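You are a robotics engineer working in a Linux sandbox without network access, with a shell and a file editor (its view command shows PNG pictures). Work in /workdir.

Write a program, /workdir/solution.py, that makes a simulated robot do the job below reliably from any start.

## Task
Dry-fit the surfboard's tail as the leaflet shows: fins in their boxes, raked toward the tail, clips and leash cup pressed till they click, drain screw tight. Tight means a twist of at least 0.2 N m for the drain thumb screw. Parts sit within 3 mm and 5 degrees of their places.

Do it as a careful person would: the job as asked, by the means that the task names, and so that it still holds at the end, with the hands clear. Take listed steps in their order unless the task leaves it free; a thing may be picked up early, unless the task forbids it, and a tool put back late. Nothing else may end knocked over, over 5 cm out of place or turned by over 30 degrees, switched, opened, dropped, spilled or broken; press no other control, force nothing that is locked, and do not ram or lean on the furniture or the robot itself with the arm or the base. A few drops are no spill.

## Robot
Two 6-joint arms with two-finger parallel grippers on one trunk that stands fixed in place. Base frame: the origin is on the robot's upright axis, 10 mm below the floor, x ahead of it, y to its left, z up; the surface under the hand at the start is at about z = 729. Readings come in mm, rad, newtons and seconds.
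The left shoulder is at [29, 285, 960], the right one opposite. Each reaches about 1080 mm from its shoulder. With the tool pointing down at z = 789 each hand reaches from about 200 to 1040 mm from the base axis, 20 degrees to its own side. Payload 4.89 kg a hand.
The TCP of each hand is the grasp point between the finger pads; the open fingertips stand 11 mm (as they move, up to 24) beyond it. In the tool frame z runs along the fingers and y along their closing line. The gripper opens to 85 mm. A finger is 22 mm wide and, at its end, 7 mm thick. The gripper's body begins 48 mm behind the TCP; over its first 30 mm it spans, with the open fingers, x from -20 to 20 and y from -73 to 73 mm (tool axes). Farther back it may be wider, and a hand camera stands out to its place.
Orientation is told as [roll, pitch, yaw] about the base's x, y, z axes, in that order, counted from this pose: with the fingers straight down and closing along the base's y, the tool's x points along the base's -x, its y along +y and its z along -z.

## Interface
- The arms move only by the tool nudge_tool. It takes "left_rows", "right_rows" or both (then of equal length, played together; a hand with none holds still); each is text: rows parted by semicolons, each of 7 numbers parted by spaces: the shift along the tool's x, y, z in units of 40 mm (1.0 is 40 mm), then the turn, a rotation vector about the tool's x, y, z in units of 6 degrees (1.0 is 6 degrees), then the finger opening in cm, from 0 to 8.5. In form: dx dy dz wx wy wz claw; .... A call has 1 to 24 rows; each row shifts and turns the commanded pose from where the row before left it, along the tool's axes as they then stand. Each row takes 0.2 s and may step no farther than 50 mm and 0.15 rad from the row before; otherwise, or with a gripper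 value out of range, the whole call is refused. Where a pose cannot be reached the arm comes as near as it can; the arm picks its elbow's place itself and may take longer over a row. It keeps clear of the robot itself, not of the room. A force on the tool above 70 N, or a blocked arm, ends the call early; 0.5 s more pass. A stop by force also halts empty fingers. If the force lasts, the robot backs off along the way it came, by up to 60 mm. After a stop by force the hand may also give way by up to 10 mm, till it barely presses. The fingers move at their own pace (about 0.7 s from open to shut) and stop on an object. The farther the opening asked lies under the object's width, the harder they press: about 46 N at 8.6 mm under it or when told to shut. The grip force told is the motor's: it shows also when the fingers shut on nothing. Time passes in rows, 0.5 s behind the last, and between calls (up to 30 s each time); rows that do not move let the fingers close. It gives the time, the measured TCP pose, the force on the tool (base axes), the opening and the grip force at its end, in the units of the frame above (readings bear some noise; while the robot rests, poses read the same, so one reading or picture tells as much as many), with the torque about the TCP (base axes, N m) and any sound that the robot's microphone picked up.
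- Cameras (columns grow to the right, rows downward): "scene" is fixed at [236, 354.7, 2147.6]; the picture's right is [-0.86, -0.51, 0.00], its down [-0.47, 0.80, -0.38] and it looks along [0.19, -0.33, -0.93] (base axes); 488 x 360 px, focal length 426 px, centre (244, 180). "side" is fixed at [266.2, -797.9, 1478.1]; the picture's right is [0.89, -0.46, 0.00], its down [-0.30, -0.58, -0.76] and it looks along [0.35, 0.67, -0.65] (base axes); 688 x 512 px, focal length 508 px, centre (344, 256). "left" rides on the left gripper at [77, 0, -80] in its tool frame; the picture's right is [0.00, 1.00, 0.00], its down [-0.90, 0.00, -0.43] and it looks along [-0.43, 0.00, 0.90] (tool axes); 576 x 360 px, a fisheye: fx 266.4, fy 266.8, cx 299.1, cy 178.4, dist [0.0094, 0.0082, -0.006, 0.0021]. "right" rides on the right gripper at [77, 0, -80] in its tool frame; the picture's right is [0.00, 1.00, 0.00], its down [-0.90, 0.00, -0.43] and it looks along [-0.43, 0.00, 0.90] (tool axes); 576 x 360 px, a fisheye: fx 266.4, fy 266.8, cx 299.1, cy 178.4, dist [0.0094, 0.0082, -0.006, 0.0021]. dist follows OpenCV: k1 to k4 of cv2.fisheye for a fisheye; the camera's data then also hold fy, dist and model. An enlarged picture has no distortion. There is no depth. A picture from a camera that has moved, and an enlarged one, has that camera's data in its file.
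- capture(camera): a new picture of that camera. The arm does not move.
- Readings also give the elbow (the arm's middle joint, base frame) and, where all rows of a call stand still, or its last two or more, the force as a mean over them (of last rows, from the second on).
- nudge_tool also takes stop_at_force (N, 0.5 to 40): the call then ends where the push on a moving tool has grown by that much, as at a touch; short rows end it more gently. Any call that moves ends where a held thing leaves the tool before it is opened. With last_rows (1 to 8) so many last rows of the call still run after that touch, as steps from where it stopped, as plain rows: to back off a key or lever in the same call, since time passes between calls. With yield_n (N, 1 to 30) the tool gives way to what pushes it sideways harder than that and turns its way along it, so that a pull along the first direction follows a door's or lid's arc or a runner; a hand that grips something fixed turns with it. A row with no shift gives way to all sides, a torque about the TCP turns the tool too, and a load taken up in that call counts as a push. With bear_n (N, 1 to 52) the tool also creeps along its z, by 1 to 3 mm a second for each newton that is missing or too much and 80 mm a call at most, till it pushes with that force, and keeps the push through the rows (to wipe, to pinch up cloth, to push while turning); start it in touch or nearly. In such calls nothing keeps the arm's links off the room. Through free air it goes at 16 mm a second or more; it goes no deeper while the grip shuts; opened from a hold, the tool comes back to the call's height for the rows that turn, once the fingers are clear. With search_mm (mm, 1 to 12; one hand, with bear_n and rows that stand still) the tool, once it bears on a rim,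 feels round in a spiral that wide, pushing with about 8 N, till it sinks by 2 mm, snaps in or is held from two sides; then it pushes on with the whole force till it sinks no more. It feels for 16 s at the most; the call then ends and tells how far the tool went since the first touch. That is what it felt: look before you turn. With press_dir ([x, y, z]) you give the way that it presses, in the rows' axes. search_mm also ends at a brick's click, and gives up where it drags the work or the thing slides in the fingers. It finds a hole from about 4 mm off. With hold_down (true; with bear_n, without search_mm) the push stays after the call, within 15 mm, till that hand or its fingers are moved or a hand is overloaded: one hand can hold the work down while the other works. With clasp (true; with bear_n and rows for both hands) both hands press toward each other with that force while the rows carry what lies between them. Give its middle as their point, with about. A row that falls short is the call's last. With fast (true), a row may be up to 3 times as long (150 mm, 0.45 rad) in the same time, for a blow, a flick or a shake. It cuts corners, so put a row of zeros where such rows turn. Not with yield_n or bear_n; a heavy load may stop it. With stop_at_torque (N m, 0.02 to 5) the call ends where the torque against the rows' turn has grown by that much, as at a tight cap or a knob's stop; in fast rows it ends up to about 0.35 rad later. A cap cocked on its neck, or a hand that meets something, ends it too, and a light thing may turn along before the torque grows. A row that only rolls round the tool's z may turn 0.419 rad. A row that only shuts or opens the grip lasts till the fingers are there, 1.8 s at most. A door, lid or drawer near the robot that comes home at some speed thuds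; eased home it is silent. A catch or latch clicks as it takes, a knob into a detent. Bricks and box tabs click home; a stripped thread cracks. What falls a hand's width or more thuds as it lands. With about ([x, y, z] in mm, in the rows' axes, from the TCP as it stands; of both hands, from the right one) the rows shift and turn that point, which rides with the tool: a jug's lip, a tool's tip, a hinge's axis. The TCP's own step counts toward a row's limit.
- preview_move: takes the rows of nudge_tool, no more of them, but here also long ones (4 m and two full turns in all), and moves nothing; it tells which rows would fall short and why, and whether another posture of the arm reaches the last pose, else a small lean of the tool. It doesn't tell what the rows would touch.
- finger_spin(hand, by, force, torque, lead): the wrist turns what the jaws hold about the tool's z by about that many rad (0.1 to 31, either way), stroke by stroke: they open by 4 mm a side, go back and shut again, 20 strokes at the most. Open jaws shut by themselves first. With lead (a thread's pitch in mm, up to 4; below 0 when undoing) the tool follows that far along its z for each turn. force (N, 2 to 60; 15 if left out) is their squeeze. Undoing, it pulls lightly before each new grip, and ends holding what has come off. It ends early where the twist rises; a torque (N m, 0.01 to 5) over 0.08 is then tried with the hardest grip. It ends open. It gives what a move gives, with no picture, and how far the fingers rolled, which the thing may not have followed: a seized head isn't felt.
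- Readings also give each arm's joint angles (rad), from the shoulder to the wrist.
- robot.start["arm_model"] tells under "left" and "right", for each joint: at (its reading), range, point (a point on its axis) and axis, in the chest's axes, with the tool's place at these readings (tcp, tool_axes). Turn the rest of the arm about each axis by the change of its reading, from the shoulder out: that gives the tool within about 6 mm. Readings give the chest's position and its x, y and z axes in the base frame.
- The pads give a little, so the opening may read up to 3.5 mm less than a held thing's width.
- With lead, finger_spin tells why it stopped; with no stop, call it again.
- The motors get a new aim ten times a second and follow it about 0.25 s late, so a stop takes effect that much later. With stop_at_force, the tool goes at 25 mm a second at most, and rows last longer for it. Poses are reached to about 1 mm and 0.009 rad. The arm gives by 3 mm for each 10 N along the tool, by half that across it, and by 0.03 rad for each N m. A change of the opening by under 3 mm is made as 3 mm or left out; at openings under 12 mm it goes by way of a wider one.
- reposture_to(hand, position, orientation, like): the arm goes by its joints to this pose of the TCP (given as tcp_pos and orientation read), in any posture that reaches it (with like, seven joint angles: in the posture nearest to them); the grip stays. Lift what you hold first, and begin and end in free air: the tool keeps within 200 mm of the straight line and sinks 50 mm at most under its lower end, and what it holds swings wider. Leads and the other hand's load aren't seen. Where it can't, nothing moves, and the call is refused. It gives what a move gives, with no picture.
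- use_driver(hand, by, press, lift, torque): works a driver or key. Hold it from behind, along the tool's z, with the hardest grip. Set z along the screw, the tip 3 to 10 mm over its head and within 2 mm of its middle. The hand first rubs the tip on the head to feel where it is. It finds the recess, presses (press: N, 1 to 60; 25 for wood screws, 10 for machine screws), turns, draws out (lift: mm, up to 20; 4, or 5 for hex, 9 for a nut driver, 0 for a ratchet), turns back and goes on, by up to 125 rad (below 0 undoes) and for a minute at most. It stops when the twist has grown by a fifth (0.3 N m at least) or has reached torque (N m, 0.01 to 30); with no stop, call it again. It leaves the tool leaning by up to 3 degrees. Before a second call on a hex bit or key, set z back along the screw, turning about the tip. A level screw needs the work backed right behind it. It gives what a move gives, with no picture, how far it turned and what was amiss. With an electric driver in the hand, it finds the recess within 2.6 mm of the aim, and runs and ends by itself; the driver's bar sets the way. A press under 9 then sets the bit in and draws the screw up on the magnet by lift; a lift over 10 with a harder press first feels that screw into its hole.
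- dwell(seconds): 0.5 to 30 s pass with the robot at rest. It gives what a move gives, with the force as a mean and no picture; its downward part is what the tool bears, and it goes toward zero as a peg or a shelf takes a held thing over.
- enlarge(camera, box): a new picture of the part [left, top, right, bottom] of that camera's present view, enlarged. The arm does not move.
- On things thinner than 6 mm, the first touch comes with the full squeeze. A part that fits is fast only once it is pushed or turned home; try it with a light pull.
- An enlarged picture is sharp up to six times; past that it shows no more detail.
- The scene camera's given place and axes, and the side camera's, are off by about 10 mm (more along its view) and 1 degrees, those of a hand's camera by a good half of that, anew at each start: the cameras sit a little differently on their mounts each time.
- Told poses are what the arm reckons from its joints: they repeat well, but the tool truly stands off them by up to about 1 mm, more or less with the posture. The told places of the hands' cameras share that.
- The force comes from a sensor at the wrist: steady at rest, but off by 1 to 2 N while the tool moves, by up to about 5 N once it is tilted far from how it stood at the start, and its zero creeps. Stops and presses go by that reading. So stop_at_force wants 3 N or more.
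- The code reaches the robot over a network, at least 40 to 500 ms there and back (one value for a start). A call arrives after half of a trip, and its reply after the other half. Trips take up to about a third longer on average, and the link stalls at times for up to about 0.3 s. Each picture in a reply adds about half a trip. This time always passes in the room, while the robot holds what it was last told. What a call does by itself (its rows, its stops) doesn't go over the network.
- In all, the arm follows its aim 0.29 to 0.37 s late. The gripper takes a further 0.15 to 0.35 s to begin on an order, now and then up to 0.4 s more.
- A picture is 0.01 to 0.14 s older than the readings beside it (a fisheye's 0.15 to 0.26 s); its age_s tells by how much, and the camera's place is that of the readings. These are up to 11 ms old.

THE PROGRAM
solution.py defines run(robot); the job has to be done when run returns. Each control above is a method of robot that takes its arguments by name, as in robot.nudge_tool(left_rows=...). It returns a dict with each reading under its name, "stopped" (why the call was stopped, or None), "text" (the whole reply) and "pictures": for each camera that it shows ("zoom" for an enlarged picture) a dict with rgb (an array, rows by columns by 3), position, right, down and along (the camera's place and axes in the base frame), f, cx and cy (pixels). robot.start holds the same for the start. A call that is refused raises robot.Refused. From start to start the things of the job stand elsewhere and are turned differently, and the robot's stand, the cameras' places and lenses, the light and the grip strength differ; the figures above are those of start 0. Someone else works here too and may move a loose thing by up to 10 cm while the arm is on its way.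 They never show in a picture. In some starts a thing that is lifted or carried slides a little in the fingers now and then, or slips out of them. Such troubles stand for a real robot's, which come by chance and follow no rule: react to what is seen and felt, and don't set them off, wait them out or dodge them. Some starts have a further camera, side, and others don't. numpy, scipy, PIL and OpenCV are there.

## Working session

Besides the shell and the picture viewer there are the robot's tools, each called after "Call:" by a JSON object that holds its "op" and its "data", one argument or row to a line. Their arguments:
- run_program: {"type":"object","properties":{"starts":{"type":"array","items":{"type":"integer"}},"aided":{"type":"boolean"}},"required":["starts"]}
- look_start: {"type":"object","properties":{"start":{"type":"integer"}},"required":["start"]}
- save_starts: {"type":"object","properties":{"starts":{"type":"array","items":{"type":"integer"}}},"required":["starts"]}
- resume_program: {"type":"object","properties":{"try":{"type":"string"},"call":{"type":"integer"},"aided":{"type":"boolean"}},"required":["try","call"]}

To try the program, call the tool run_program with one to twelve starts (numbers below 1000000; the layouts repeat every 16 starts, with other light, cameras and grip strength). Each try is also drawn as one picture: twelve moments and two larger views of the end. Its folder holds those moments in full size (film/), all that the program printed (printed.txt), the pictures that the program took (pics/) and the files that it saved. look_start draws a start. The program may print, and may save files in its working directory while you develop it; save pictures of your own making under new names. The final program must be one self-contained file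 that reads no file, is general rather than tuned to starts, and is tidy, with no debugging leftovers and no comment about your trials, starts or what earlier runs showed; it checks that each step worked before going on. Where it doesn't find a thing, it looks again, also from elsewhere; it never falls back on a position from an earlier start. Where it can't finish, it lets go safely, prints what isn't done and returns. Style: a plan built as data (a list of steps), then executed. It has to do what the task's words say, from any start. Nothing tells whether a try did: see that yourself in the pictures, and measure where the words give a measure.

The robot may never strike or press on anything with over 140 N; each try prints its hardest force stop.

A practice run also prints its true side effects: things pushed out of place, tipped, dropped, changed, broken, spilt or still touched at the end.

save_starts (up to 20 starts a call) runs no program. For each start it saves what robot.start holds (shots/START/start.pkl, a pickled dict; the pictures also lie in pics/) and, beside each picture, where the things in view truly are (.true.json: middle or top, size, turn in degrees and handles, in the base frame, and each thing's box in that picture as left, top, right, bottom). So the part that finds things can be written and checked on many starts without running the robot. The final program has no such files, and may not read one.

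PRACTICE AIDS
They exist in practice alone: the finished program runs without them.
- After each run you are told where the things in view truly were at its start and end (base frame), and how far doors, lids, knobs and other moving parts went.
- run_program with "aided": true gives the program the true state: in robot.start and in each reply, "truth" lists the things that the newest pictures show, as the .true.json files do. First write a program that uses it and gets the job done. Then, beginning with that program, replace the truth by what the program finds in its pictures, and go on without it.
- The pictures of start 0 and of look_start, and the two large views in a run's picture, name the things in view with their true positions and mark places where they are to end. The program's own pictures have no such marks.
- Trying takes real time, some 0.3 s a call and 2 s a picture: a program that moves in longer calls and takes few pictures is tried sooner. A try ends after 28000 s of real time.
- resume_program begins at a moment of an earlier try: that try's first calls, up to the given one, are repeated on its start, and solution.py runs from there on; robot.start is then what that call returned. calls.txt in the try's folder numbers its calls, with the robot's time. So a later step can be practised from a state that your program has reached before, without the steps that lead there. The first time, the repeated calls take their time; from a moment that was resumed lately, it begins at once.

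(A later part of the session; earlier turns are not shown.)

```bash
cd /workdir && cat src/c_kit.py
```

```text
# ----------------------------------------------------------------- the kit
# Shapes at the kit's nominal size; its true scale is measured.  The board's frame lies
# in its top at the middle pocket, with x toward the nose.

POCKETS = {                     # name: x, y, length
    "front left": (140, 165, 136), "front right": (140, -165, 136),
    "rear left": (-15, 110, 116), "rear right": (-15, -110, 116),
    "middle": (0, 0, 166),
}
HOLES = {"drain": (180, 0, 22), "leash": (-145, 0, 28)}     # name: x, y, diameter
HOSTS = ("short box", "medium box", "long box", "collar", "cup")       # these go into the board itself
UNKEYED = ("collar", "screw")      # these look and fit the same however they are turned about their axes
BOARD_HEIGHT = 80.0
BOARD_OUTLINE = np.array([(-190, 92), (-178, 113), (-140, 136), (-60, 169), (0, 189), (100, 212), (400, 250)])
TABS = {"small fin": 69, "large fin": 89, "keel": 119}
RACK_SLOTS = {104: "small fin", 52: "small fin", 0: "large fin", -52: "large fin", -104: "keel"}
RAIL_FEET = {"screw": 7.5, "clip": 9.5}     # how high above the table these stand in their rail
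STOCK = {"short box": 2, "medium box": 2, "long box": 1, "collar": 1, "cup": 1, "screw": 1,
         "small fin": 2, "large fin": 2, "keel": 1, "clip": 5, "rack": 1}
LEVEL = (3, 3, 0.5, 0.005, 0.005, 0.2)      # how unsure the pose of a thing on a level surface is
FACES = np.pi / 2 * np.array([  # the ways to rest, in the order of the turns that it takes to get upright
    (0, 0, 0), (0, 1, 0), (0, -1, 0), (1, 0, 0), (-1, 0, 0), (2, 0, 0)])
SOCKET = 12.2                   # from a box's end to the middle of its clip socket
FIN_PROFILE = np.array([        # in chords behind the blade's front, and in blade heights
    (0, 0), (.06, .127), (.169, .289), (.291, .44), (.432, .584), (.636, .745), (.839, .867), (1.02, .945),
    (1.214, .998), (1.27, 1), (1.321, .953), (1.291, .872), (1.197, .747), (1.077, .597), (.989, .446),
    (.95, .296), (.961, .148), (1, 0)])


class Solid:
    """An upright block, or without a width a cylinder, with rounded edges."""

    def __init__(self, length, width, low, high, rounding, chamfer=0):
        half = np.array([length, width or length]) / 2
        self.low, self.high, self.rounding = np.r_[-half, low], np.r_[half, high], rounding
        self.round = not width
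        corners = circle(2, count=32)[:, :2] if self.round else np.array([(1, -1), (1, 1), (-1, 1), (-1, -1)])
        self.core = corners * (half - rounding)
        if chamfer:
            self.core = np.hstack([self.core + chamfer * unit(np.roll(self.core, way, 0) - self.core)
                                   for way in (1, -1)]).reshape(-1, 2)

    def silhouette(self, eye, step=None):
        r, ends = self.rounding, np.roll(self.core, -1, 0)
        normals = np.cross(np.c_[unit(ends - self.core), 0 * ends[:, 0]], UP)
        front = ((eye[:2] - self.core) * normals[:, :2]).sum(1) > r
        levels = {-1: self.low[2] + r, 1: self.high[2] - r}
        lines = [(np.r_[a, z], np.r_[b, z], normal + way * UP)
                 for way, z in levels.items() for a, b, normal, seen in zip(self.core, ends, normals, front)
                 if seen != ((eye[2] - z) * way > r)]
        lines += [(np.r_[a, levels[-1]], np.r_[a, levels[1]], normals[i] + normals[i - 1])
                  for i, a in enumerate(self.core) if front[i] != front[i - 1]]
        edges = np.vstack([segment(*line, 0, step) for line in lines])
        normal = unit(np.cross(edges[:, 3:6], edges[:, :3] - eye))
        edges[:, 6:9] = normal * np.sign((normal * edges[:, 6:9]).sum(1, keepdims=True))
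        edges[:, :3] += r * edges[:, 6:9]
        return edges

    def covers(self, eye, points):
        """Which of the points lie before or behind this solid, seen from eye."""
        size = np.array([0.92, 0.38, 1]) if self.round else 1
        blocks = [(pose(turn=turn * UP), self.low * size, self.high * size)
                  for turn in np.arange(4 if self.round else 1) * np.pi / 4]
        return blocked(eye, 2 * points - eye, blocks)

    def points(self):
        points = lattice(self.low, self.high, max(4.0, min(self.high[:2]) / 10))
        points = points[((points == self.low) | (points == self.high)).any(1)]
        if self.round:
            radius = np.linalg.norm(points[:, :2], axis=1, keepdims=True)
            points[:, :2] *= self.high[0] / np.maximum(radius, self.high[0])
        return points


@dataclass(eq=False)
class Kind:
    """A sort of part.  Its frame lies in the middle of its foot, with z up and x along it."""
    name: str
    solids: list
    depth: float                    # how far it goes into its seat
    hue: tuple = None               # middle and half width in degrees, least saturation
    marks: np.ndarray = field(default_factory=lambda: np.zeros((0, 10)))
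    blade: np.ndarray = None        # a fin's outline

    def __post_init__(self):
        self.points = np.vstack([solid.points() for solid in self.solids])
        if self.blade is not None:
            outline = self.blade[:, ::2].astype(np.float32)
            inner = [p for p in lattice(self.blade.min(0), self.blade.max(0), 5.0)
                     if cv2.pointPolygonTest(outline, (p[0], p[2]), False) > 0]
            self.points = np.vstack([self.points, inner, self.rim()[:, :3]])
        self.body = self.solids[-1]
        self.low, self.high = self.points.min(0), self.points.max(0)
        self.middle = (self.low + self.high) / 2
        self.faces = FACES[3:5] if self.blade is not None else FACES[[0, 1, 2, 5]] if self.body.round else FACES

    def rim(self):
        return np.vstack([segment(a, b, np.cross((0, 1, 0), unit(b - a))) for a, b in zip(self.blade, self.blade[1:])])

    def edges(self, eye):
        """The edges that show from eye, which is given in the part's frame."""
        if self.blade is not None:
            tab = self.body.silhouette(eye, 1.2)
            toe = tab[tab[:, 0] > self.blade[0, 0] - 4]
            if abs(unit(eye - self.middle)[1]) < 0.3:
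                return toe
            return np.vstack([toe[::3], tab[tab[:, 2] < self.depth - 1][::4], self.rim()])
        edges = [solid.silhouette(eye, 1.5 if self.name == "clip" else None) for solid in self.solids]
        if len(self.solids) > 1:        # shank and head: keep the outline that they have together
            edges = [own[~other.covers(eye, own[:, :3])] for own, other in zip(edges, self.solids[::-1])]
        if unit(eye - self.body.high[2] * UP)[2] > 0.1:
            edges.append(self.marks)
        return np.vstack(edges)

    def coloured(self, colours):
        """Which of the colours could be this part's."""
        if self.hue is None:
            return np.ones(colours.shape[:-1], bool)
        hsv = cv2.cvtColor(colours.reshape(1, -1, 3) / 255, cv2.COLOR_RGB2HSV).reshape(colours.shape)
        return (abs(wrap(hsv[..., 0] - self.hue[0], 360)) < self.hue[1]) & (hsv[..., 1] > self.hue[2])

    def colour_share(self, shot, T):
        """How much of the part, if it is at T, has the right colour in the picture."""
        points = apply(T, self.points + 0.2 * (self.points.mean(0) - self.points))
        if self.blade is None:
            points = points[points[:, 2] > points[:, 2].max() - 3]
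        points = points[shot.shows(points)]
        return self.coloured(shot.colours(points)).mean() if len(points) else 0.0

    def filtered(self, shot):
        """The view in which this part's outline stands out best."""
        return shot.tinted(self.hue[0]) if self.hue and not len(self.marks) else shot

    def resting(self, face):
        """The part's pose when it rests, turned by face, on the level plane with its middle over the origin."""
        T = pose(turn=face) @ shift(*-self.middle)
        return shift(z=-apply(T, self.points)[:, 2].min()) @ T

    def measure(self, shots, T, about, spread, reaches=(3.0, 1.5, 0.8), sunk=-1.0):
        """The part's pose improved from pictures, moving along and about the axes of the frame about."""
        views = []
        for shot in shots:
            edges = self.edges(apply(inv(T), shot.eye[:3, 3])) + np.r_[np.zeros(9), shot.sign]
            views.append((shot, moved(inv(about) @ T, edges[edges[:, 2] > sunk])))
        fitted, share = refine(views, about, spread, reaches)
        seen = fitted @ inv(about) @ T
        if self.name in UNKEYED:
            seen = seen @ pose(turn=-yaw_of(inv(T) @ seen) * UP)
        if self.name == "rack":     # the fins hide much of its outline, but not the ends of its slots
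            share = refine([(shot, self.marks) for shot in shots], seen, spread, (2, 1))[1]
        return seen, share

    def slid(self, shot, T, pads, swivel=0.01):
        """The pose and score of the part between the pads, where it may have slid from T."""
        size, view, best = 1 if self.blade is None else 3, self.filtered(shot), (T, 0.0)
        spread = (3, 0.5 + 30 * swivel, 3, swivel / 2, 0.1, swivel)
        for x, z, pitch in itertools.product((0, 5, -5), (0, 5, -5), (0, 0.17, -0.17, 0.36, -0.36)):
            start = pads @ pose((size * x, 0, size * z), (0, pitch, 0)) @ inv(pads) @ T
            rough, _ = self.measure([view], start, pads, spread, (4 * size, 2 * size, size))
            seen, share = self.measure([view], rough, pads, spread, (size, 0.8, 0.5))
            best = max(best, (seen, share - 0.2 * gap(T, seen)[1]), key=lambda fit: fit[1])
            if best[1] > 0.9:
                break
        return best

    def spot(self, shot, centre, radius, count=1, face=(0, 0, 0)):
        """Poses and scores of such parts that rest, turned by face, on the level surface through centre."""
        rest, view = self.resting(face), self.filtered(shot)
        pattern = moved(rest, self.edges(apply(inv(rest), 400 * UP))) + np.r_[np.zeros(9), view.sign]
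        height, size = pattern[:, 2].mean(), np.linalg.norm(pattern[:, :2], axis=1).max()
        step, lopsided = max(1.25, size / 50), self.blade is not None or len(self.solids) > 1 and np.any(face)
        yaws = np.arange(0, np.pi * (1 + lopsided), 3 * step / size)
        places = detect(view, pattern, centre + height * UP, radius, yaws, count, step)
        if np.any(face) and not lopsided or self.name == "rack":
            places += [place @ pose(turn=np.pi * UP) for place in places]
        found = []
        for place in places:
            T, share = self.measure([view], place @ shift(z=-height) @ rest, place, LEVEL, (2.4 * step, 1.2 * step, 1))
            if self.colour_share(shot, T) > 0.4:
                found.append((T, share * shot.shows(apply(T, self.points[::7])).mean()))
        return found

    def triangulate(self, shots, guesses):
        """The pose and score of a part that may lie on or lean against anything; the guesses are from the first shot."""
        views, best = [self.filtered(shot) for shot in shots], (None, 0.0)
        size = np.clip(self.high[0] / 5, 5, 12)
        for rises, leans, play in (((0,), (0,), 0.004), ((0,), (0,), 0.2), ((10, 22, 40), (0, 0.3, -0.3, 0.3j, -0.3j), 0.2),
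                                   ((25, 45), 0.65 * np.exp(0.25j * np.pi * np.arange(8)), 0.2)):
            for T, rise, lean in itertools.product(guesses, rises, leans):
                middle = apply(T, self.middle)
                about = shift(*middle + rise * unit(shots[0].eye[:3, 3] - middle))
                T = about @ pose(turn=(lean.real, lean.imag, 0)) @ shift(*-middle) @ T
                for reaches in ((size, size, size / 2), (size / 3, 1.2, 0.8)):
                    T, share = self.measure(views, T, about, (10, 10, 10, play, play, 0.2), reaches)
                marked = len(self.marks) and any(unit(apply(inv(T), view.eye[:3, 3]))[2] > 0.25 for view in views)
                best = max(best, (T, share + 0.1 * marked), key=lambda fit: fit[1])
            if best[1] > 0.85:
                break
        return best


def make_kit(scale):
    def solid(*sizes):
        return Solid(*np.multiply(sizes, scale))

    def marks(*edges):
        return np.vstack(edges) * np.r_[[scale] * 3, [1] * 7]

    def box(name, length, hue=None):
        sockets = [rectangle(14.1, 9.15, 1, (end * (length / 2 - SOCKET), 0, 24)) for end in (1, -1)]
        return Kind(name, [solid(length, 30, 0, 24, 0.6, 1.4)], 20 * scale, hue,
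                    marks(rectangle(length - 46, 7.7, 1, (0, 0, 24)), *sockets))

    def fin(name, chord, height, hue):
        (u, v), tab = FIN_PROFILE.T, TABS[name]
        blade = np.c_[tab / 2 - 10.4 - chord * u, 0 * u, 14 + height * v] * scale
        return Kind(name, [solid(tab, 6.45, 0, 14, 0.4)], 14 * scale, hue, blade=blade)

    bar = [segment((-7, y, 20.5), (7, y, 20.5), (0, np.sign(y), 0), -1, 1.5) for y in (0.9, -0.9)]
    slots = [rectangle(TABS[name] + 2, 8.6, 1, (0, y, 28)) for y, name in RACK_SLOTS.items()]
    kinds = [
        Kind("rack", [solid(150, 248, 0, 28, 1.5)], 0, (30, 22, 0.2),
             marks(*(slot[slot[:, 0] > slot[:, 0].max() - 12] for slot in slots))),
        box("short box", 116), box("medium box", 136), box("long box", 166, (220, 30, 0.15)),
        fin("small fin", 88, 92, (48, 15, 0.45)), fin("large fin", 104, 112, (178, 35, 0.35)),
        fin("keel", 124, 150, (3, 18, 0.4)),
        Kind("collar", [solid(22, 0, 0, 24, 1.4)], 20 * scale, (48, 20, 0.3),
             marks(circle(20, 0, (0, 0, 24)), circle(12.6, 0, (0, 0, 24)))),
        Kind("cup", [solid(28, 0, 0, 24, 1.4)], 20 * scale, None,
             marks(circle(22.7, 1, (0, 0, 24)), *bar)),
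        Kind("screw", [solid(9.6, 0, 0, 12, 0.8), solid(26.6, 0, 12, 26, 1.0)], 12 * scale),
        Kind("clip", [solid(13.2, 8.2, 0, 10, 0.5), solid(34, 16, 10, 24.3, 1.8)], 10 * scale, (25, 15, 0.5)),
    ]
    return {kind.name: kind for kind in kinds}


def board_edges(scale):
    edges = [rectangle(length * scale + 0.85, 30 * scale + 0.85, 1, (x * scale, y * scale, 0), 3.5)
             for x, y, length in POCKETS.values()]
    edges += [circle(diameter * scale + 0.55, 1, (x * scale, y * scale, 0)) for x, y, diameter in HOLES.values()]
    return np.vstack(edges)


def find_board(shot, centre):
    """The board's pose at nominal scale, from the pattern of its dark pockets; None if it is not seen."""
    step = 2.0
    image, points, valid = shot.plan_view(centre, 560, step)
    grey = cv2.GaussianBlur(image[..., 0], (0, 0), 0.8)
    around = cv2.morphologyEx(grey, cv2.MORPH_CLOSE, cv2.getStructuringElement(cv2.MORPH_ELLIPSE, (27, 27)))
    dark = cv2.morphologyEx(((grey < 0.72 * around) & valid).astype(np.uint8), cv2.MORPH_OPEN, np.ones((6, 6)))
    spots = []
    for contour in cv2.findContours(dark, cv2.RETR_LIST, cv2.CHAIN_APPROX_NONE)[0]:
        (column, row), sides, _ = cv2.minAreaRect(contour)
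        if 12 < min(sides) * step < 45 and cv2.contourArea(contour) > 0.65 * np.prod(sides):
            spots.append((complex(*points[0, 0, :2]) + step * complex(column, row), max(sides) * step))
    if len(spots) < 4:
        return None
    places, lengths = map(np.array, zip(*spots))
    marks = np.array([*POCKETS.values(), *HOLES.values()], float)
    pattern = marks[:, 0] + 1j * marks[:, 1]
    best, board = 3.0, None
    for (i, j), (a, b) in itertools.product(itertools.combinations(range(len(POCKETS)), 2),
                                            itertools.permutations(places[lengths > 70], 2)):
        factor = (a - b) / (pattern[i] - pattern[j])
        if not 0.7 < abs(factor) < 1.4:
            continue
        origin = a - factor * pattern[i]
        miss = abs((origin + factor * pattern)[:, None] - places) + abs(abs(factor) * marks[:, 2:] - lengths) / 2
        score = np.exp(-(miss.min(1) / 16) ** 2).sum()
        if score > best:
            eye = shot.eye[:3, 3]
            place = eye + ((origin.real, origin.imag, centre[2]) - eye) / abs(factor)
            best, board = score, upright(place, np.angle(factor))
    return board


def sight_board(shot, board, scale):
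    """The pose that a board of nominal size would have in this picture, and how well it fits."""
    eye = shot.eye[:3, 3]
    expected = upright(eye + (board[:3, 3] - eye) / scale, yaw_of(board))
    guesses = [T for T in (expected, find_board(shot, expected[:3, 3])) if T is not None]
    fits = [refine([(shot, board_edges(1.0))], T, (10, 10, 10, 0.03, 0.03, 0.03), (12, 6, 3, 1.5, 1)) for T in guesses]
    return max(fits, key=lambda fit: fit[1])


def solve_mount(sights, board, scale, spread):
    """The camera's true seat on its hand, the board's pose and the scale that explain all the sights.

    spread tells how far off the given board pose (6) and scale (1) may be.
    """
    marks = board_edges(1.0)[::4, :3]
    views = [(shot, marks[shot.shows(apply(seen, marks))], seen) for shot, seen in sights]
    spread = np.r_[[6.0] * 3, [0.012] * 3, spread]

    def unpack(x):
        x = x * spread
        return pose(x[:3], x[3:6]), board @ pose(x[6:9], x[9:12]), scale + x[12]

    def misses(x):
        mount, T, size = unpack(x)
        pixels = [shot.lens(apply(inv(shot.told @ mount) @ T, size * points)) - shot.pixels(apply(seen, points))
                  for shot, points, seen in views]
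        return np.concatenate([x] + [4 * miss.ravel() / np.sqrt(len(miss)) for miss in pixels])

    return unpack(least_squares(misses, np.zeros(13)).x)
```

```bash
cd /workdir && cat src/d_arm.py src/e_bench.py
```

```text
# -------------------------------------------------------------------- arms

TIP = 24.0                      # how far the nearly shut fingertips stand beyond the TCP
HAND_MARGINS = np.array([0.7] * 4 + [2.0] * 6 + [5.0] * 2)      # room that each of the hand's blocks needs


def tip_at(opening):
    """How far the fingertips stand beyond the TCP; they swing on links."""
    return TIP - 56.9 + np.sqrt(57.15 ** 2 - (min(opening, 85) / 2 - 5.5) ** 2)


def hand_blocks(opening):
    """The gripper as blocks (low corner, high corner) in the tool's frame; the two pads come first."""
    half, tip = min(opening, 85) / 2, tip_at(opening)
    finger = [((-11, half, tip - 37), (11, half + 7, tip)),
              ((-8, half, tip - 39), (8, half + 13.5, tip - 6)),
              ((-19, half / 2, tip - 54), (19, half + 33, tip - 37)),
              ((-20, 6, tip - 69), (20, min(half + 44, 73), tip - 54))]
    other = [((a[0], -b[1], a[2]), (b[0], -a[1], b[2])) for a, b in finger]
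    body = [((-20, -67, -78), (20, 67, -45)), ((-42, -42, -140), (42, 42, -72)),
            ((-60, -25, -135), (60, 25, -98)), ((52, -26, -120), (104, 26, -70))]
    return np.array([block for pair in zip(finger, other) for block in pair] + body, float)


def hand_points(opening):
    return np.vstack([lattice(low, high, 12) for low, high in hand_blocks(opening)])


def hand_at(T, opening):
    """The gripper's blocks as they stand in a camera's view; the last three hold its own camera."""
    return [(T, low - 1.5, high + 1.5) for low, high in hand_blocks(opening)]


class Arm:
    """One arm: its reach, its readings and its moves."""

    def __init__(self, robot, hand):
        self.robot, self.hand = robot, hand
        self.reply = robot.start
        self.aim = self.pose
        self.opening = min(self.width, 85.0)
        self.part = self.grasp = None           # what it holds, and the tool's pose in that part's frame
        self.doubts = 0                         # setbacks since it took hold of that part
        self.clicked = False
        self.mount = np.eye(4)
        self.first_shot = self.develop(robot.start["pictures"][hand])
        self.camera = inv(self.pose) @ self.first_shot.told
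        model = robot.start["arm_model"][hand]
        point, axis = np.array(model["point"]), np.array(model["axis"])
        self.base = point[0] + robot.start["chest position"]
        self.span = sum(np.linalg.norm(np.cross(point[j] - point[i], axis[1])) for i, j in ((1, 3), (3, 4)))
        self.offset = (point[5] - point[0]) @ axis[1]
        self.wrist = abs((point[6] - point[5]) @ axis[5])
        self.length = abs((model["tcp"] - point[5]) @ axis[6])

    def read(self, name):
        return self.reply[f"{self.hand}_{name}"]

    @property
    def pose(self):
        turn = Rotation.from_euler("xyz", self.read("orientation")).as_rotvec()
        return pose(self.read("tcp_pos"), turn) @ DOWN

    @property
    def pads(self):
        """The frame between the ends of the pads."""
        return self.pose @ shift(z=TIP - 5)

    @property
    def width(self):
        return self.read("width")

    @property
    def held(self):
        """The pose of the part in the hand."""
        return self.pose @ inv(self.grasp)

    @property
    def held_edges(self):
        """That part's edges as the hand's own camera sees them."""
        return self.part.kind.edges((self.grasp @ self.camera)[:3, 3])

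    def wrist_points(self, T):
        """The three wrist joints' places with the tool at T, from the hand inward."""
        outer = T[:3, 3] - self.length * T[:3, 2]
        x, y, _ = outer - self.base
        bearing = np.arctan2(y, x) - np.arcsin(np.clip(self.offset / np.hypot(x, y), -1, 1))
        across = np.array([-np.sin(bearing), np.cos(bearing), 0.0])
        middle = outer - self.wrist * unit(np.cross(T[:3, 2], across))
        return np.array([outer, middle, middle - self.offset * across])

    def slack(self, T):
        """How far the arm is from being fully stretched, folded or twisted with the tool at T."""
        outer, _, inner = self.wrist_points(T) - self.base
        stretch, twist = np.linalg.norm(inner), split(T)[5] - np.arctan2(inner[1], inner[0])
        return min(self.span - stretch, stretch - 200, np.hypot(*outer[:2]) - 270, 300 * (2.85 - abs(twist)))

    def drawn_in(self, T):
        """The pose T, brought toward the arm's base, or away from it, as far as is needed to reach it."""
        for step in (2, -2):
            inward = shift(*unit((self.base - T[:3, 3]) * (1, 1, 0)) * step)
            while self.slack(T) < 3 and self.slack(inward @ T) > self.slack(T) + 0.5:
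                T = inward @ T
        return T

    def leant(self, frame, grasp, most):
        """A part's frame, leant about its x axis by no more than is needed to reach the grasp in it."""
        for lean in sorted(np.arange(-most, most + 0.005, 0.01), key=abs):
            T = frame @ pose(turn=(lean, 0, 0))
            if self.slack(shift(z=15) @ T @ grasp) > 7:
                return T
        return frame

    def call(self, control, **arguments):
        self.reply = getattr(self.robot, control)(**arguments)
        self.clicked |= any(sound in str(self.reply.get("heard")) for sound in ("snap", "click"))
        return self.reply

    def play(self, poses, **options):
        """Run the tool through the poses.  Returns why it stopped early, or None."""
        for first in range(0, len(poses), 24):
            rows, aim = [], self.aim
            for T in poses[first:first + 24]:
                step, aim = inv(aim) @ T, T
                numbers = np.r_[step[:3, 3] / 40, np.degrees(turn_of(step)) / 6, self.opening / 10]
                rows.append(" ".join(f"{v:.6f}" for v in numbers))
            reply = self.call("nudge_tool", **{f"{self.hand}_rows": "; ".join(rows)}, **options)
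            trouble = reply["stopped"] or next((key for key in reply if "out of reach" in key), None)
            distance, angle = gap(self.pose, aim)
            self.aim = self.pose if trouble or distance > 1.5 or angle > 0.016 else aim
            if trouble:
                return trouble
        return None

    def move(self, *targets, step=40.0, rest=0):
        """Move through free air; anything that stops the arm is a setback."""
        poses = []
        for A, B in zip((self.aim,) + targets, targets):
            poses += between(A, B, step)
        if min(map(self.slack, poses)) < 0:
            raise Setback(f"the {self.hand} arm cannot reach that far")
        for _ in range(4):
            trouble = self.play(poses + poses[-1:] * rest)
            if trouble and (self.part or "left the tool" not in trouble):
                raise Setback(f"the {self.hand} arm was held up: {trouble}")
            if gap(self.aim, poses[-1])[0] < 0.1:
                return
            if np.linalg.norm(self.read("contact_force")) > 9:
                raise Setback(f"the {self.hand} arm has met something")
            poses, rest = between(self.aim, poses[-1], 10), 1

    def rise(self, height, step=10.0):
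        self.move(self.drawn_in(shift(z=height) @ self.aim), step=step)

    def feel(self, *targets, force=6.0):
        """Move slowly; returns whether something was touched on the way."""
        poses = [T for A, B in zip((self.aim,) + targets, targets) for T in between(A, B, 3.0, 0.02)]
        return bool(self.play(poses, stop_at_force=force))

    def bear(self, force):
        """Push straight down on what the tool touches, little by little, till it clicks or has that force."""
        for _ in range(20):
            missing = force - self.read("contact_force")[2]
            deeper = shift(z=-np.clip(0.3 * missing, 1, 4)) @ self.aim
            if missing < 1 or self.clicked or self.play(between(self.aim, deeper, 0.5) + [deeper] * 2):
                return

    def settle(self, target, points, tolerance):
        """Stand at target so that points on the tool are within tolerance of their places, seen from above.

        The joints ignore very small changes, so each new try starts with a step away.
        """
        self.move(target, step=20)
        aim = target
        for attempt in range(10):
            miss = (apply(self.pose, points) - apply(target, points)) * (1, 1, 0)
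            if np.linalg.norm(miss, axis=1).max() < tolerance * (1 + attempt / 8):
                break
            aim = shift(*-miss.mean(0) / (attempt + 2)) @ aim
            self.move(shift(-2.5, 2.5, 3) @ aim @ pose(turn=(0.012, 0.012, 0.02)), aim)

    def grip(self, opening):
        self.opening = float(np.clip(opening, 0, 85))
        self.play([self.aim] * 2)

    def cloud(self, T, opening):
        """Points on the hand and the wrist with the tool at T."""
        ball = 70 * unit(lattice((-1, -1, -1), (1, 1, 1), 0.7))
        return np.vstack([apply(T, hand_points(opening))] + [point + ball for point in self.wrist_points(T)])

    def develop(self, picture, screen=(), blocks=()):
        return Shot(picture, self.mount, [*hand_at(self.pose, self.width)[:-3], *blocks], screen)

    def would_show(self, T, points, screen, blocks=()):
        """The share of the points that the camera would see with the tool at T."""
        shot = copy.copy(self.first_shot)
        shot.eye, shot.screen = T @ self.camera @ self.mount, screen
        shot.blocks = [*hand_at(T, self.width)[:-3], *blocks]
        return shot.shows(points).mean()

    def shoot(self, points=None, screen=(), blocks=()):
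        """An enlarged picture of the points, or of all that lies clear of the fingers."""
        wide = self.first_shot
        low, high = np.array([wide.centre[0] - 145, 0]), np.array([wide.centre[0] + 145, 290])
        if points is not None:
            pixels = wide.lens(apply(inv(self.pose @ self.camera @ self.mount), points))
            low, high = np.clip([pixels.min(0) - 14, pixels.max(0) + 14], 0, wide.size)
        side = int(np.clip(max(high - low), 96, min(wide.size)))
        left, top = (int(v) for v in np.clip((low + high - side) / 2, 0, wide.size - side))
        reply = self.robot.enlarge(camera=self.hand, box=[left, top, left + side, top + side])
        return self.develop(reply["pictures"]["zoom"], screen, blocks)

    def viewpoint(self, point, distance, yaw=0.0, slant=(0.0, 0.0)):
        """A tool pose whose camera looks down at the point, more aslant where the arm is too short."""
        away = unit((point - self.base) * (1, 1, 0))
        for lean in np.arange(0, 2.0, 0.05):
            ray = unit(np.r_[slant, -1.0] + lean * away)
            T = pose(turn=swing(-UP, ray)) @ tool((0, 0, 0), yaw, 0.3)
            T[:3, 3] = point - distance * max(1.0, lean) * ray - (T @ self.camera)[:3, 3]
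            if self.slack(T) > 15:
                break
        return T


# --------------------------------------------------------------- the bench

WELL_SEEN = 0.7
LOOKOUTS = lattice((-760, -150, 0), (160, 210, 0), 230)     # in the board's frame


@dataclass(eq=False)
class Part:
    kind: Kind
    pose: np.ndarray                # where it was last seen or let go
    score: float = 1.0              # how well it was seen; 0 when it has gone missing
    place: str = None               # where on the board it has been fitted
    fallen: bool = False            # whether it may lie on any of its faces

    @property
    def middle(self):
        return apply(self.pose, self.kind.middle)

    @property
    def points(self):
        return apply(self.pose, self.kind.points)

    def distance(self, points):
        return distances(apply(inv(self.pose), points), np.array([(self.kind.low, self.kind.high)]))[0]

    def write_off(self):
        self.score, self.place, self.fallen = 0, None, True


class Bench:
    """What is known of the things on the table."""

    def __init__(self, board, scale):
        self.board, self.scale = board, scale
        self.table = board[2, 3] - BOARD_HEIGHT * scale
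        self.kit = make_kit(scale)
        self.parts = [Part(self.kit[name], board, 0) for name in STOCK if name not in TABS for _ in range(STOCK[name])]
        self.racked = {y: Part(self.kit[name], None) for y, name in RACK_SLOTS.items()}
        x, y, z = lattice((-190, -250, -30), (400, 250, 0), 10).T
        hull = np.c_[x, y * np.interp(x, *BOARD_OUTLINE.T) / 250, z][(z == 0) | (abs(y) == 250) | (x == -190)]
        self.furniture = {"board": apply(board, hull * scale)}
        self.spots = np.zeros((0, 3))           # places on the table where something could be set down

    def cloud(self, *without):
        """Points on everything that the arms have to keep clear of."""
        return np.vstack([*self.furniture.values(),
                          *(part.points for part in self.parts if part.score and part not in without)])

    def screen(self):
        """Points on the tall things, which may hide others."""
        fins = [part for part in self.parts if part.kind.blade is not None and part.score]
        return np.vstack([self.furniture["board"], *(fin.points[::2] for fin in fins)])

    def lookouts(self, focus):
        """Points on the table from which to look around, from focus outward."""
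        points = [focus, *apply(self.board, LOOKOUTS * self.scale)]
        return [np.r_[point[:2], self.table] for point in sorted(points, key=lambda p: np.linalg.norm(p - focus))]

    def loose(self, name=None):
        return [part for part in self.parts if not part.place and name in (None, part.kind.name)]

    def missing(self):
        """The kinds of which some part has not been seen well."""
        return [name for name, count in STOCK.items()
                if sum(part.kind.name == name and part.score > WELL_SEEN for part in self.parts) < count]

    def take_stock(self, shot, centre):
        """Note the things around centre that stand as they came, on the table or in the rail."""
        sightings = [part for part in self.loose() if part.kind.blade is None]
        self.parts = [part for part in self.parts if part not in sightings]
        for part in sightings:
            in_view = part.kind.name in HOSTS and shot.shows(part.points[::7]).all()
            if in_view and part.kind.measure([shot], part.pose, shift(*part.middle), LEVEL)[1] < 0.3:
                part.score = 0
        for kind in [self.kit[name] for name in self.missing() if name not in TABS]:
            foot = centre + RAIL_FEET.get(kind.name, 0) * self.scale * UP
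            found = kind.spot(shot, foot, 230, STOCK[kind.name] + 2)
            sightings += [Part(kind, T, share) for T, share in found if share > 0.45]
        # The screw has nothing but its outline to go by, so the cup could pass for it.
        for part in sorted(sightings, key=lambda part: part.score * (-0.75 if part.kind.name == "screw" else -1)):
            rivals = [other for other in self.parts if other.kind.blade is None and other.score and part.score]
            if (sum(other.kind is part.kind for other in self.parts) < STOCK[part.kind.name]
                    and all(other.distance(np.vstack([part.points, part.middle])) > -2 for other in rivals)):
                self.parts.append(part)
        self.fill_rack()

    def guesses(self, shot, centre, kind):
        """Where around centre a part of that kind may lie on any face, on the table or the board; the best first."""
        found = [Part(kind, T, share) for level in (self.table, self.board[2, 3]) for face in kind.faces
                 if min(face) >= 0 or kind.blade is not None
                 for T, share in kind.spot(shot, np.r_[centre[:2], level], 200, STOCK[kind.name] + 3, face)]
        found = [guess for guess in found if all(part.distance([guess.middle]) > 0 for part in self.parts if part.score)]
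        return sorted(found, key=lambda guess: -guess.score)

    def note_rail(self):
        """The rail is where the screw and the clips stand."""
        tops = [apply(part.pose, lattice((-27, -27, 0), (27, 27, 0), 6) + part.kind.body.low[2] * UP)
                for part in self.loose() if part.kind.name in RAIL_FEET and part.score and not part.fallen]
        known = self.furniture.get("rail", np.zeros((1, 3)))
        if tops and max(np.linalg.norm(known - top.mean(0), axis=1).min() for top in tops) > 10:
            self.furniture["rail"] = np.vstack(tops)

    def note_table(self):
        """The table reaches at least as far as the things on it, and the leaflet is propped up behind the boxes."""
        boxes = np.vstack([part.points for part in self.parts if part.kind.name in HOSTS])
        back = apply(inv(self.board), boxes)[:, 1].min() - 25
        x, _, z = lattice((-430, 0, 0), (-150, 0, 280), 15).T
        hull = cv2.convexHull(self.cloud()[:, :2].astype(np.float32))
        floor = shift(z=self.table - self.board[2, 3]) @ self.board
        self.furniture["leaflet"] = apply(floor, np.c_[x, back - 0.58 * z, z])
        self.spots = np.array([spot for spot in apply(floor, lattice((-560, back, 0), (-100, 260, 0), 16))
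                               if cv2.pointPolygonTest(hull, spot[:2], True) > 35])

    def fitted(self, names, place):
        return next((part for part in self.parts if part.place == place and part.kind.name in names), None)

    def fill_rack(self):
        """Put the fins that have not been taken yet where the rack now stands."""
        rack, = self.loose("rack")
        for y, fin in self.racked.items() if rack.score else ():
            fin.pose = rack.pose @ shift(0, y * self.scale, rack.kind.high[2] - fin.kind.depth)
            if fin not in self.parts:
                self.parts.append(fin)

    def check_rack(self, shot):
        """See how far each fin leans in its slot, and write off those that have left it."""
        leans = np.linspace(-0.2, 0.2, 21)
        for y, fin in list(self.racked.items()):
            shares = np.array([fin.kind.colour_share(shot, fin.pose @ pose(turn=(lean, 0, 0))) for lean in leans])
            fin.pose = fin.pose @ pose(turn=(leans[shares > shares.max() - 0.02].mean(), 0, 0))
            note('RACK', y, '%.2f' % shares.max(), leans[shares > shares.max() - 0.02])  #DBG
            if shares.max() < 0.6:
                self.racked.pop(y).write_off()

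    def room(self, arm, T, opening, cloud, load=None):
        """The room to spare around an arm with its tool at T, and around its load (kind, grasp)."""
        blocks = hand_blocks(opening)
        blocks[0:8:2, 0, 1] = blocks[1:8:2, 1, 1] = 0       # nothing else may stand between the fingers either
        lowest = apply(T, corners(blocks))[:, 2].min()
        near = cloud[(cloud[:, 2] > lowest - 30) & (abs(cloud - T[:3, 3]).max(1) < 220)]
        wrist = arm.wrist_points(T)
        links = np.vstack([wrist, np.linspace(wrist[2], arm.base, 12)[1:6]])
        high = cloud[cloud[:, 2] > links[:, 2].min() - 110]
        room = [*(distances(apply(inv(T), near), blocks) - HAND_MARGINS), lowest - self.table,
                np.linalg.norm(high[:, None] - links, axis=2).min(initial=1e3) - 80, links[:, 2].min() - self.table - 80]
        if load:
            kind, held = load[0], T @ inv(load[1])
            lowest = apply(held, kind.points)[:, 2].min()
            near = cloud[cloud[:, 2] > lowest - 30]
            room += [*distances(apply(inv(held), near), np.array([(kind.low, kind.high)])), lowest - self.table]
        return min(room)

    def seat(self, kind, place):
        """The pose of the opening that takes a part, and the edges by which it is seen."""
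        x, y, size = np.multiply({**POCKETS, **HOLES}[place], self.scale)
        mouth = self.board @ shift(x, y)
        host = self.fitted(HOSTS, place)
        if kind.name in HOSTS:
            pocket = rectangle(size + 0.85, 30 * self.scale + 0.85, 1, corner=3.5)
            return mouth, pocket if place in POCKETS else circle(size + 0.55, 1)
        ahead = size / 2 - SOCKET * self.scale if kind.name == "clip" else 0.0
        edges = moved(shift(-ahead, 0, -host.kind.high[2]), host.kind.marks)
        mouth = mouth @ shift(ahead, 0, host.kind.high[2] - host.kind.depth)
        return mouth, edges[abs(edges[:, 0]) < 9] if kind.name == "clip" else edges
```

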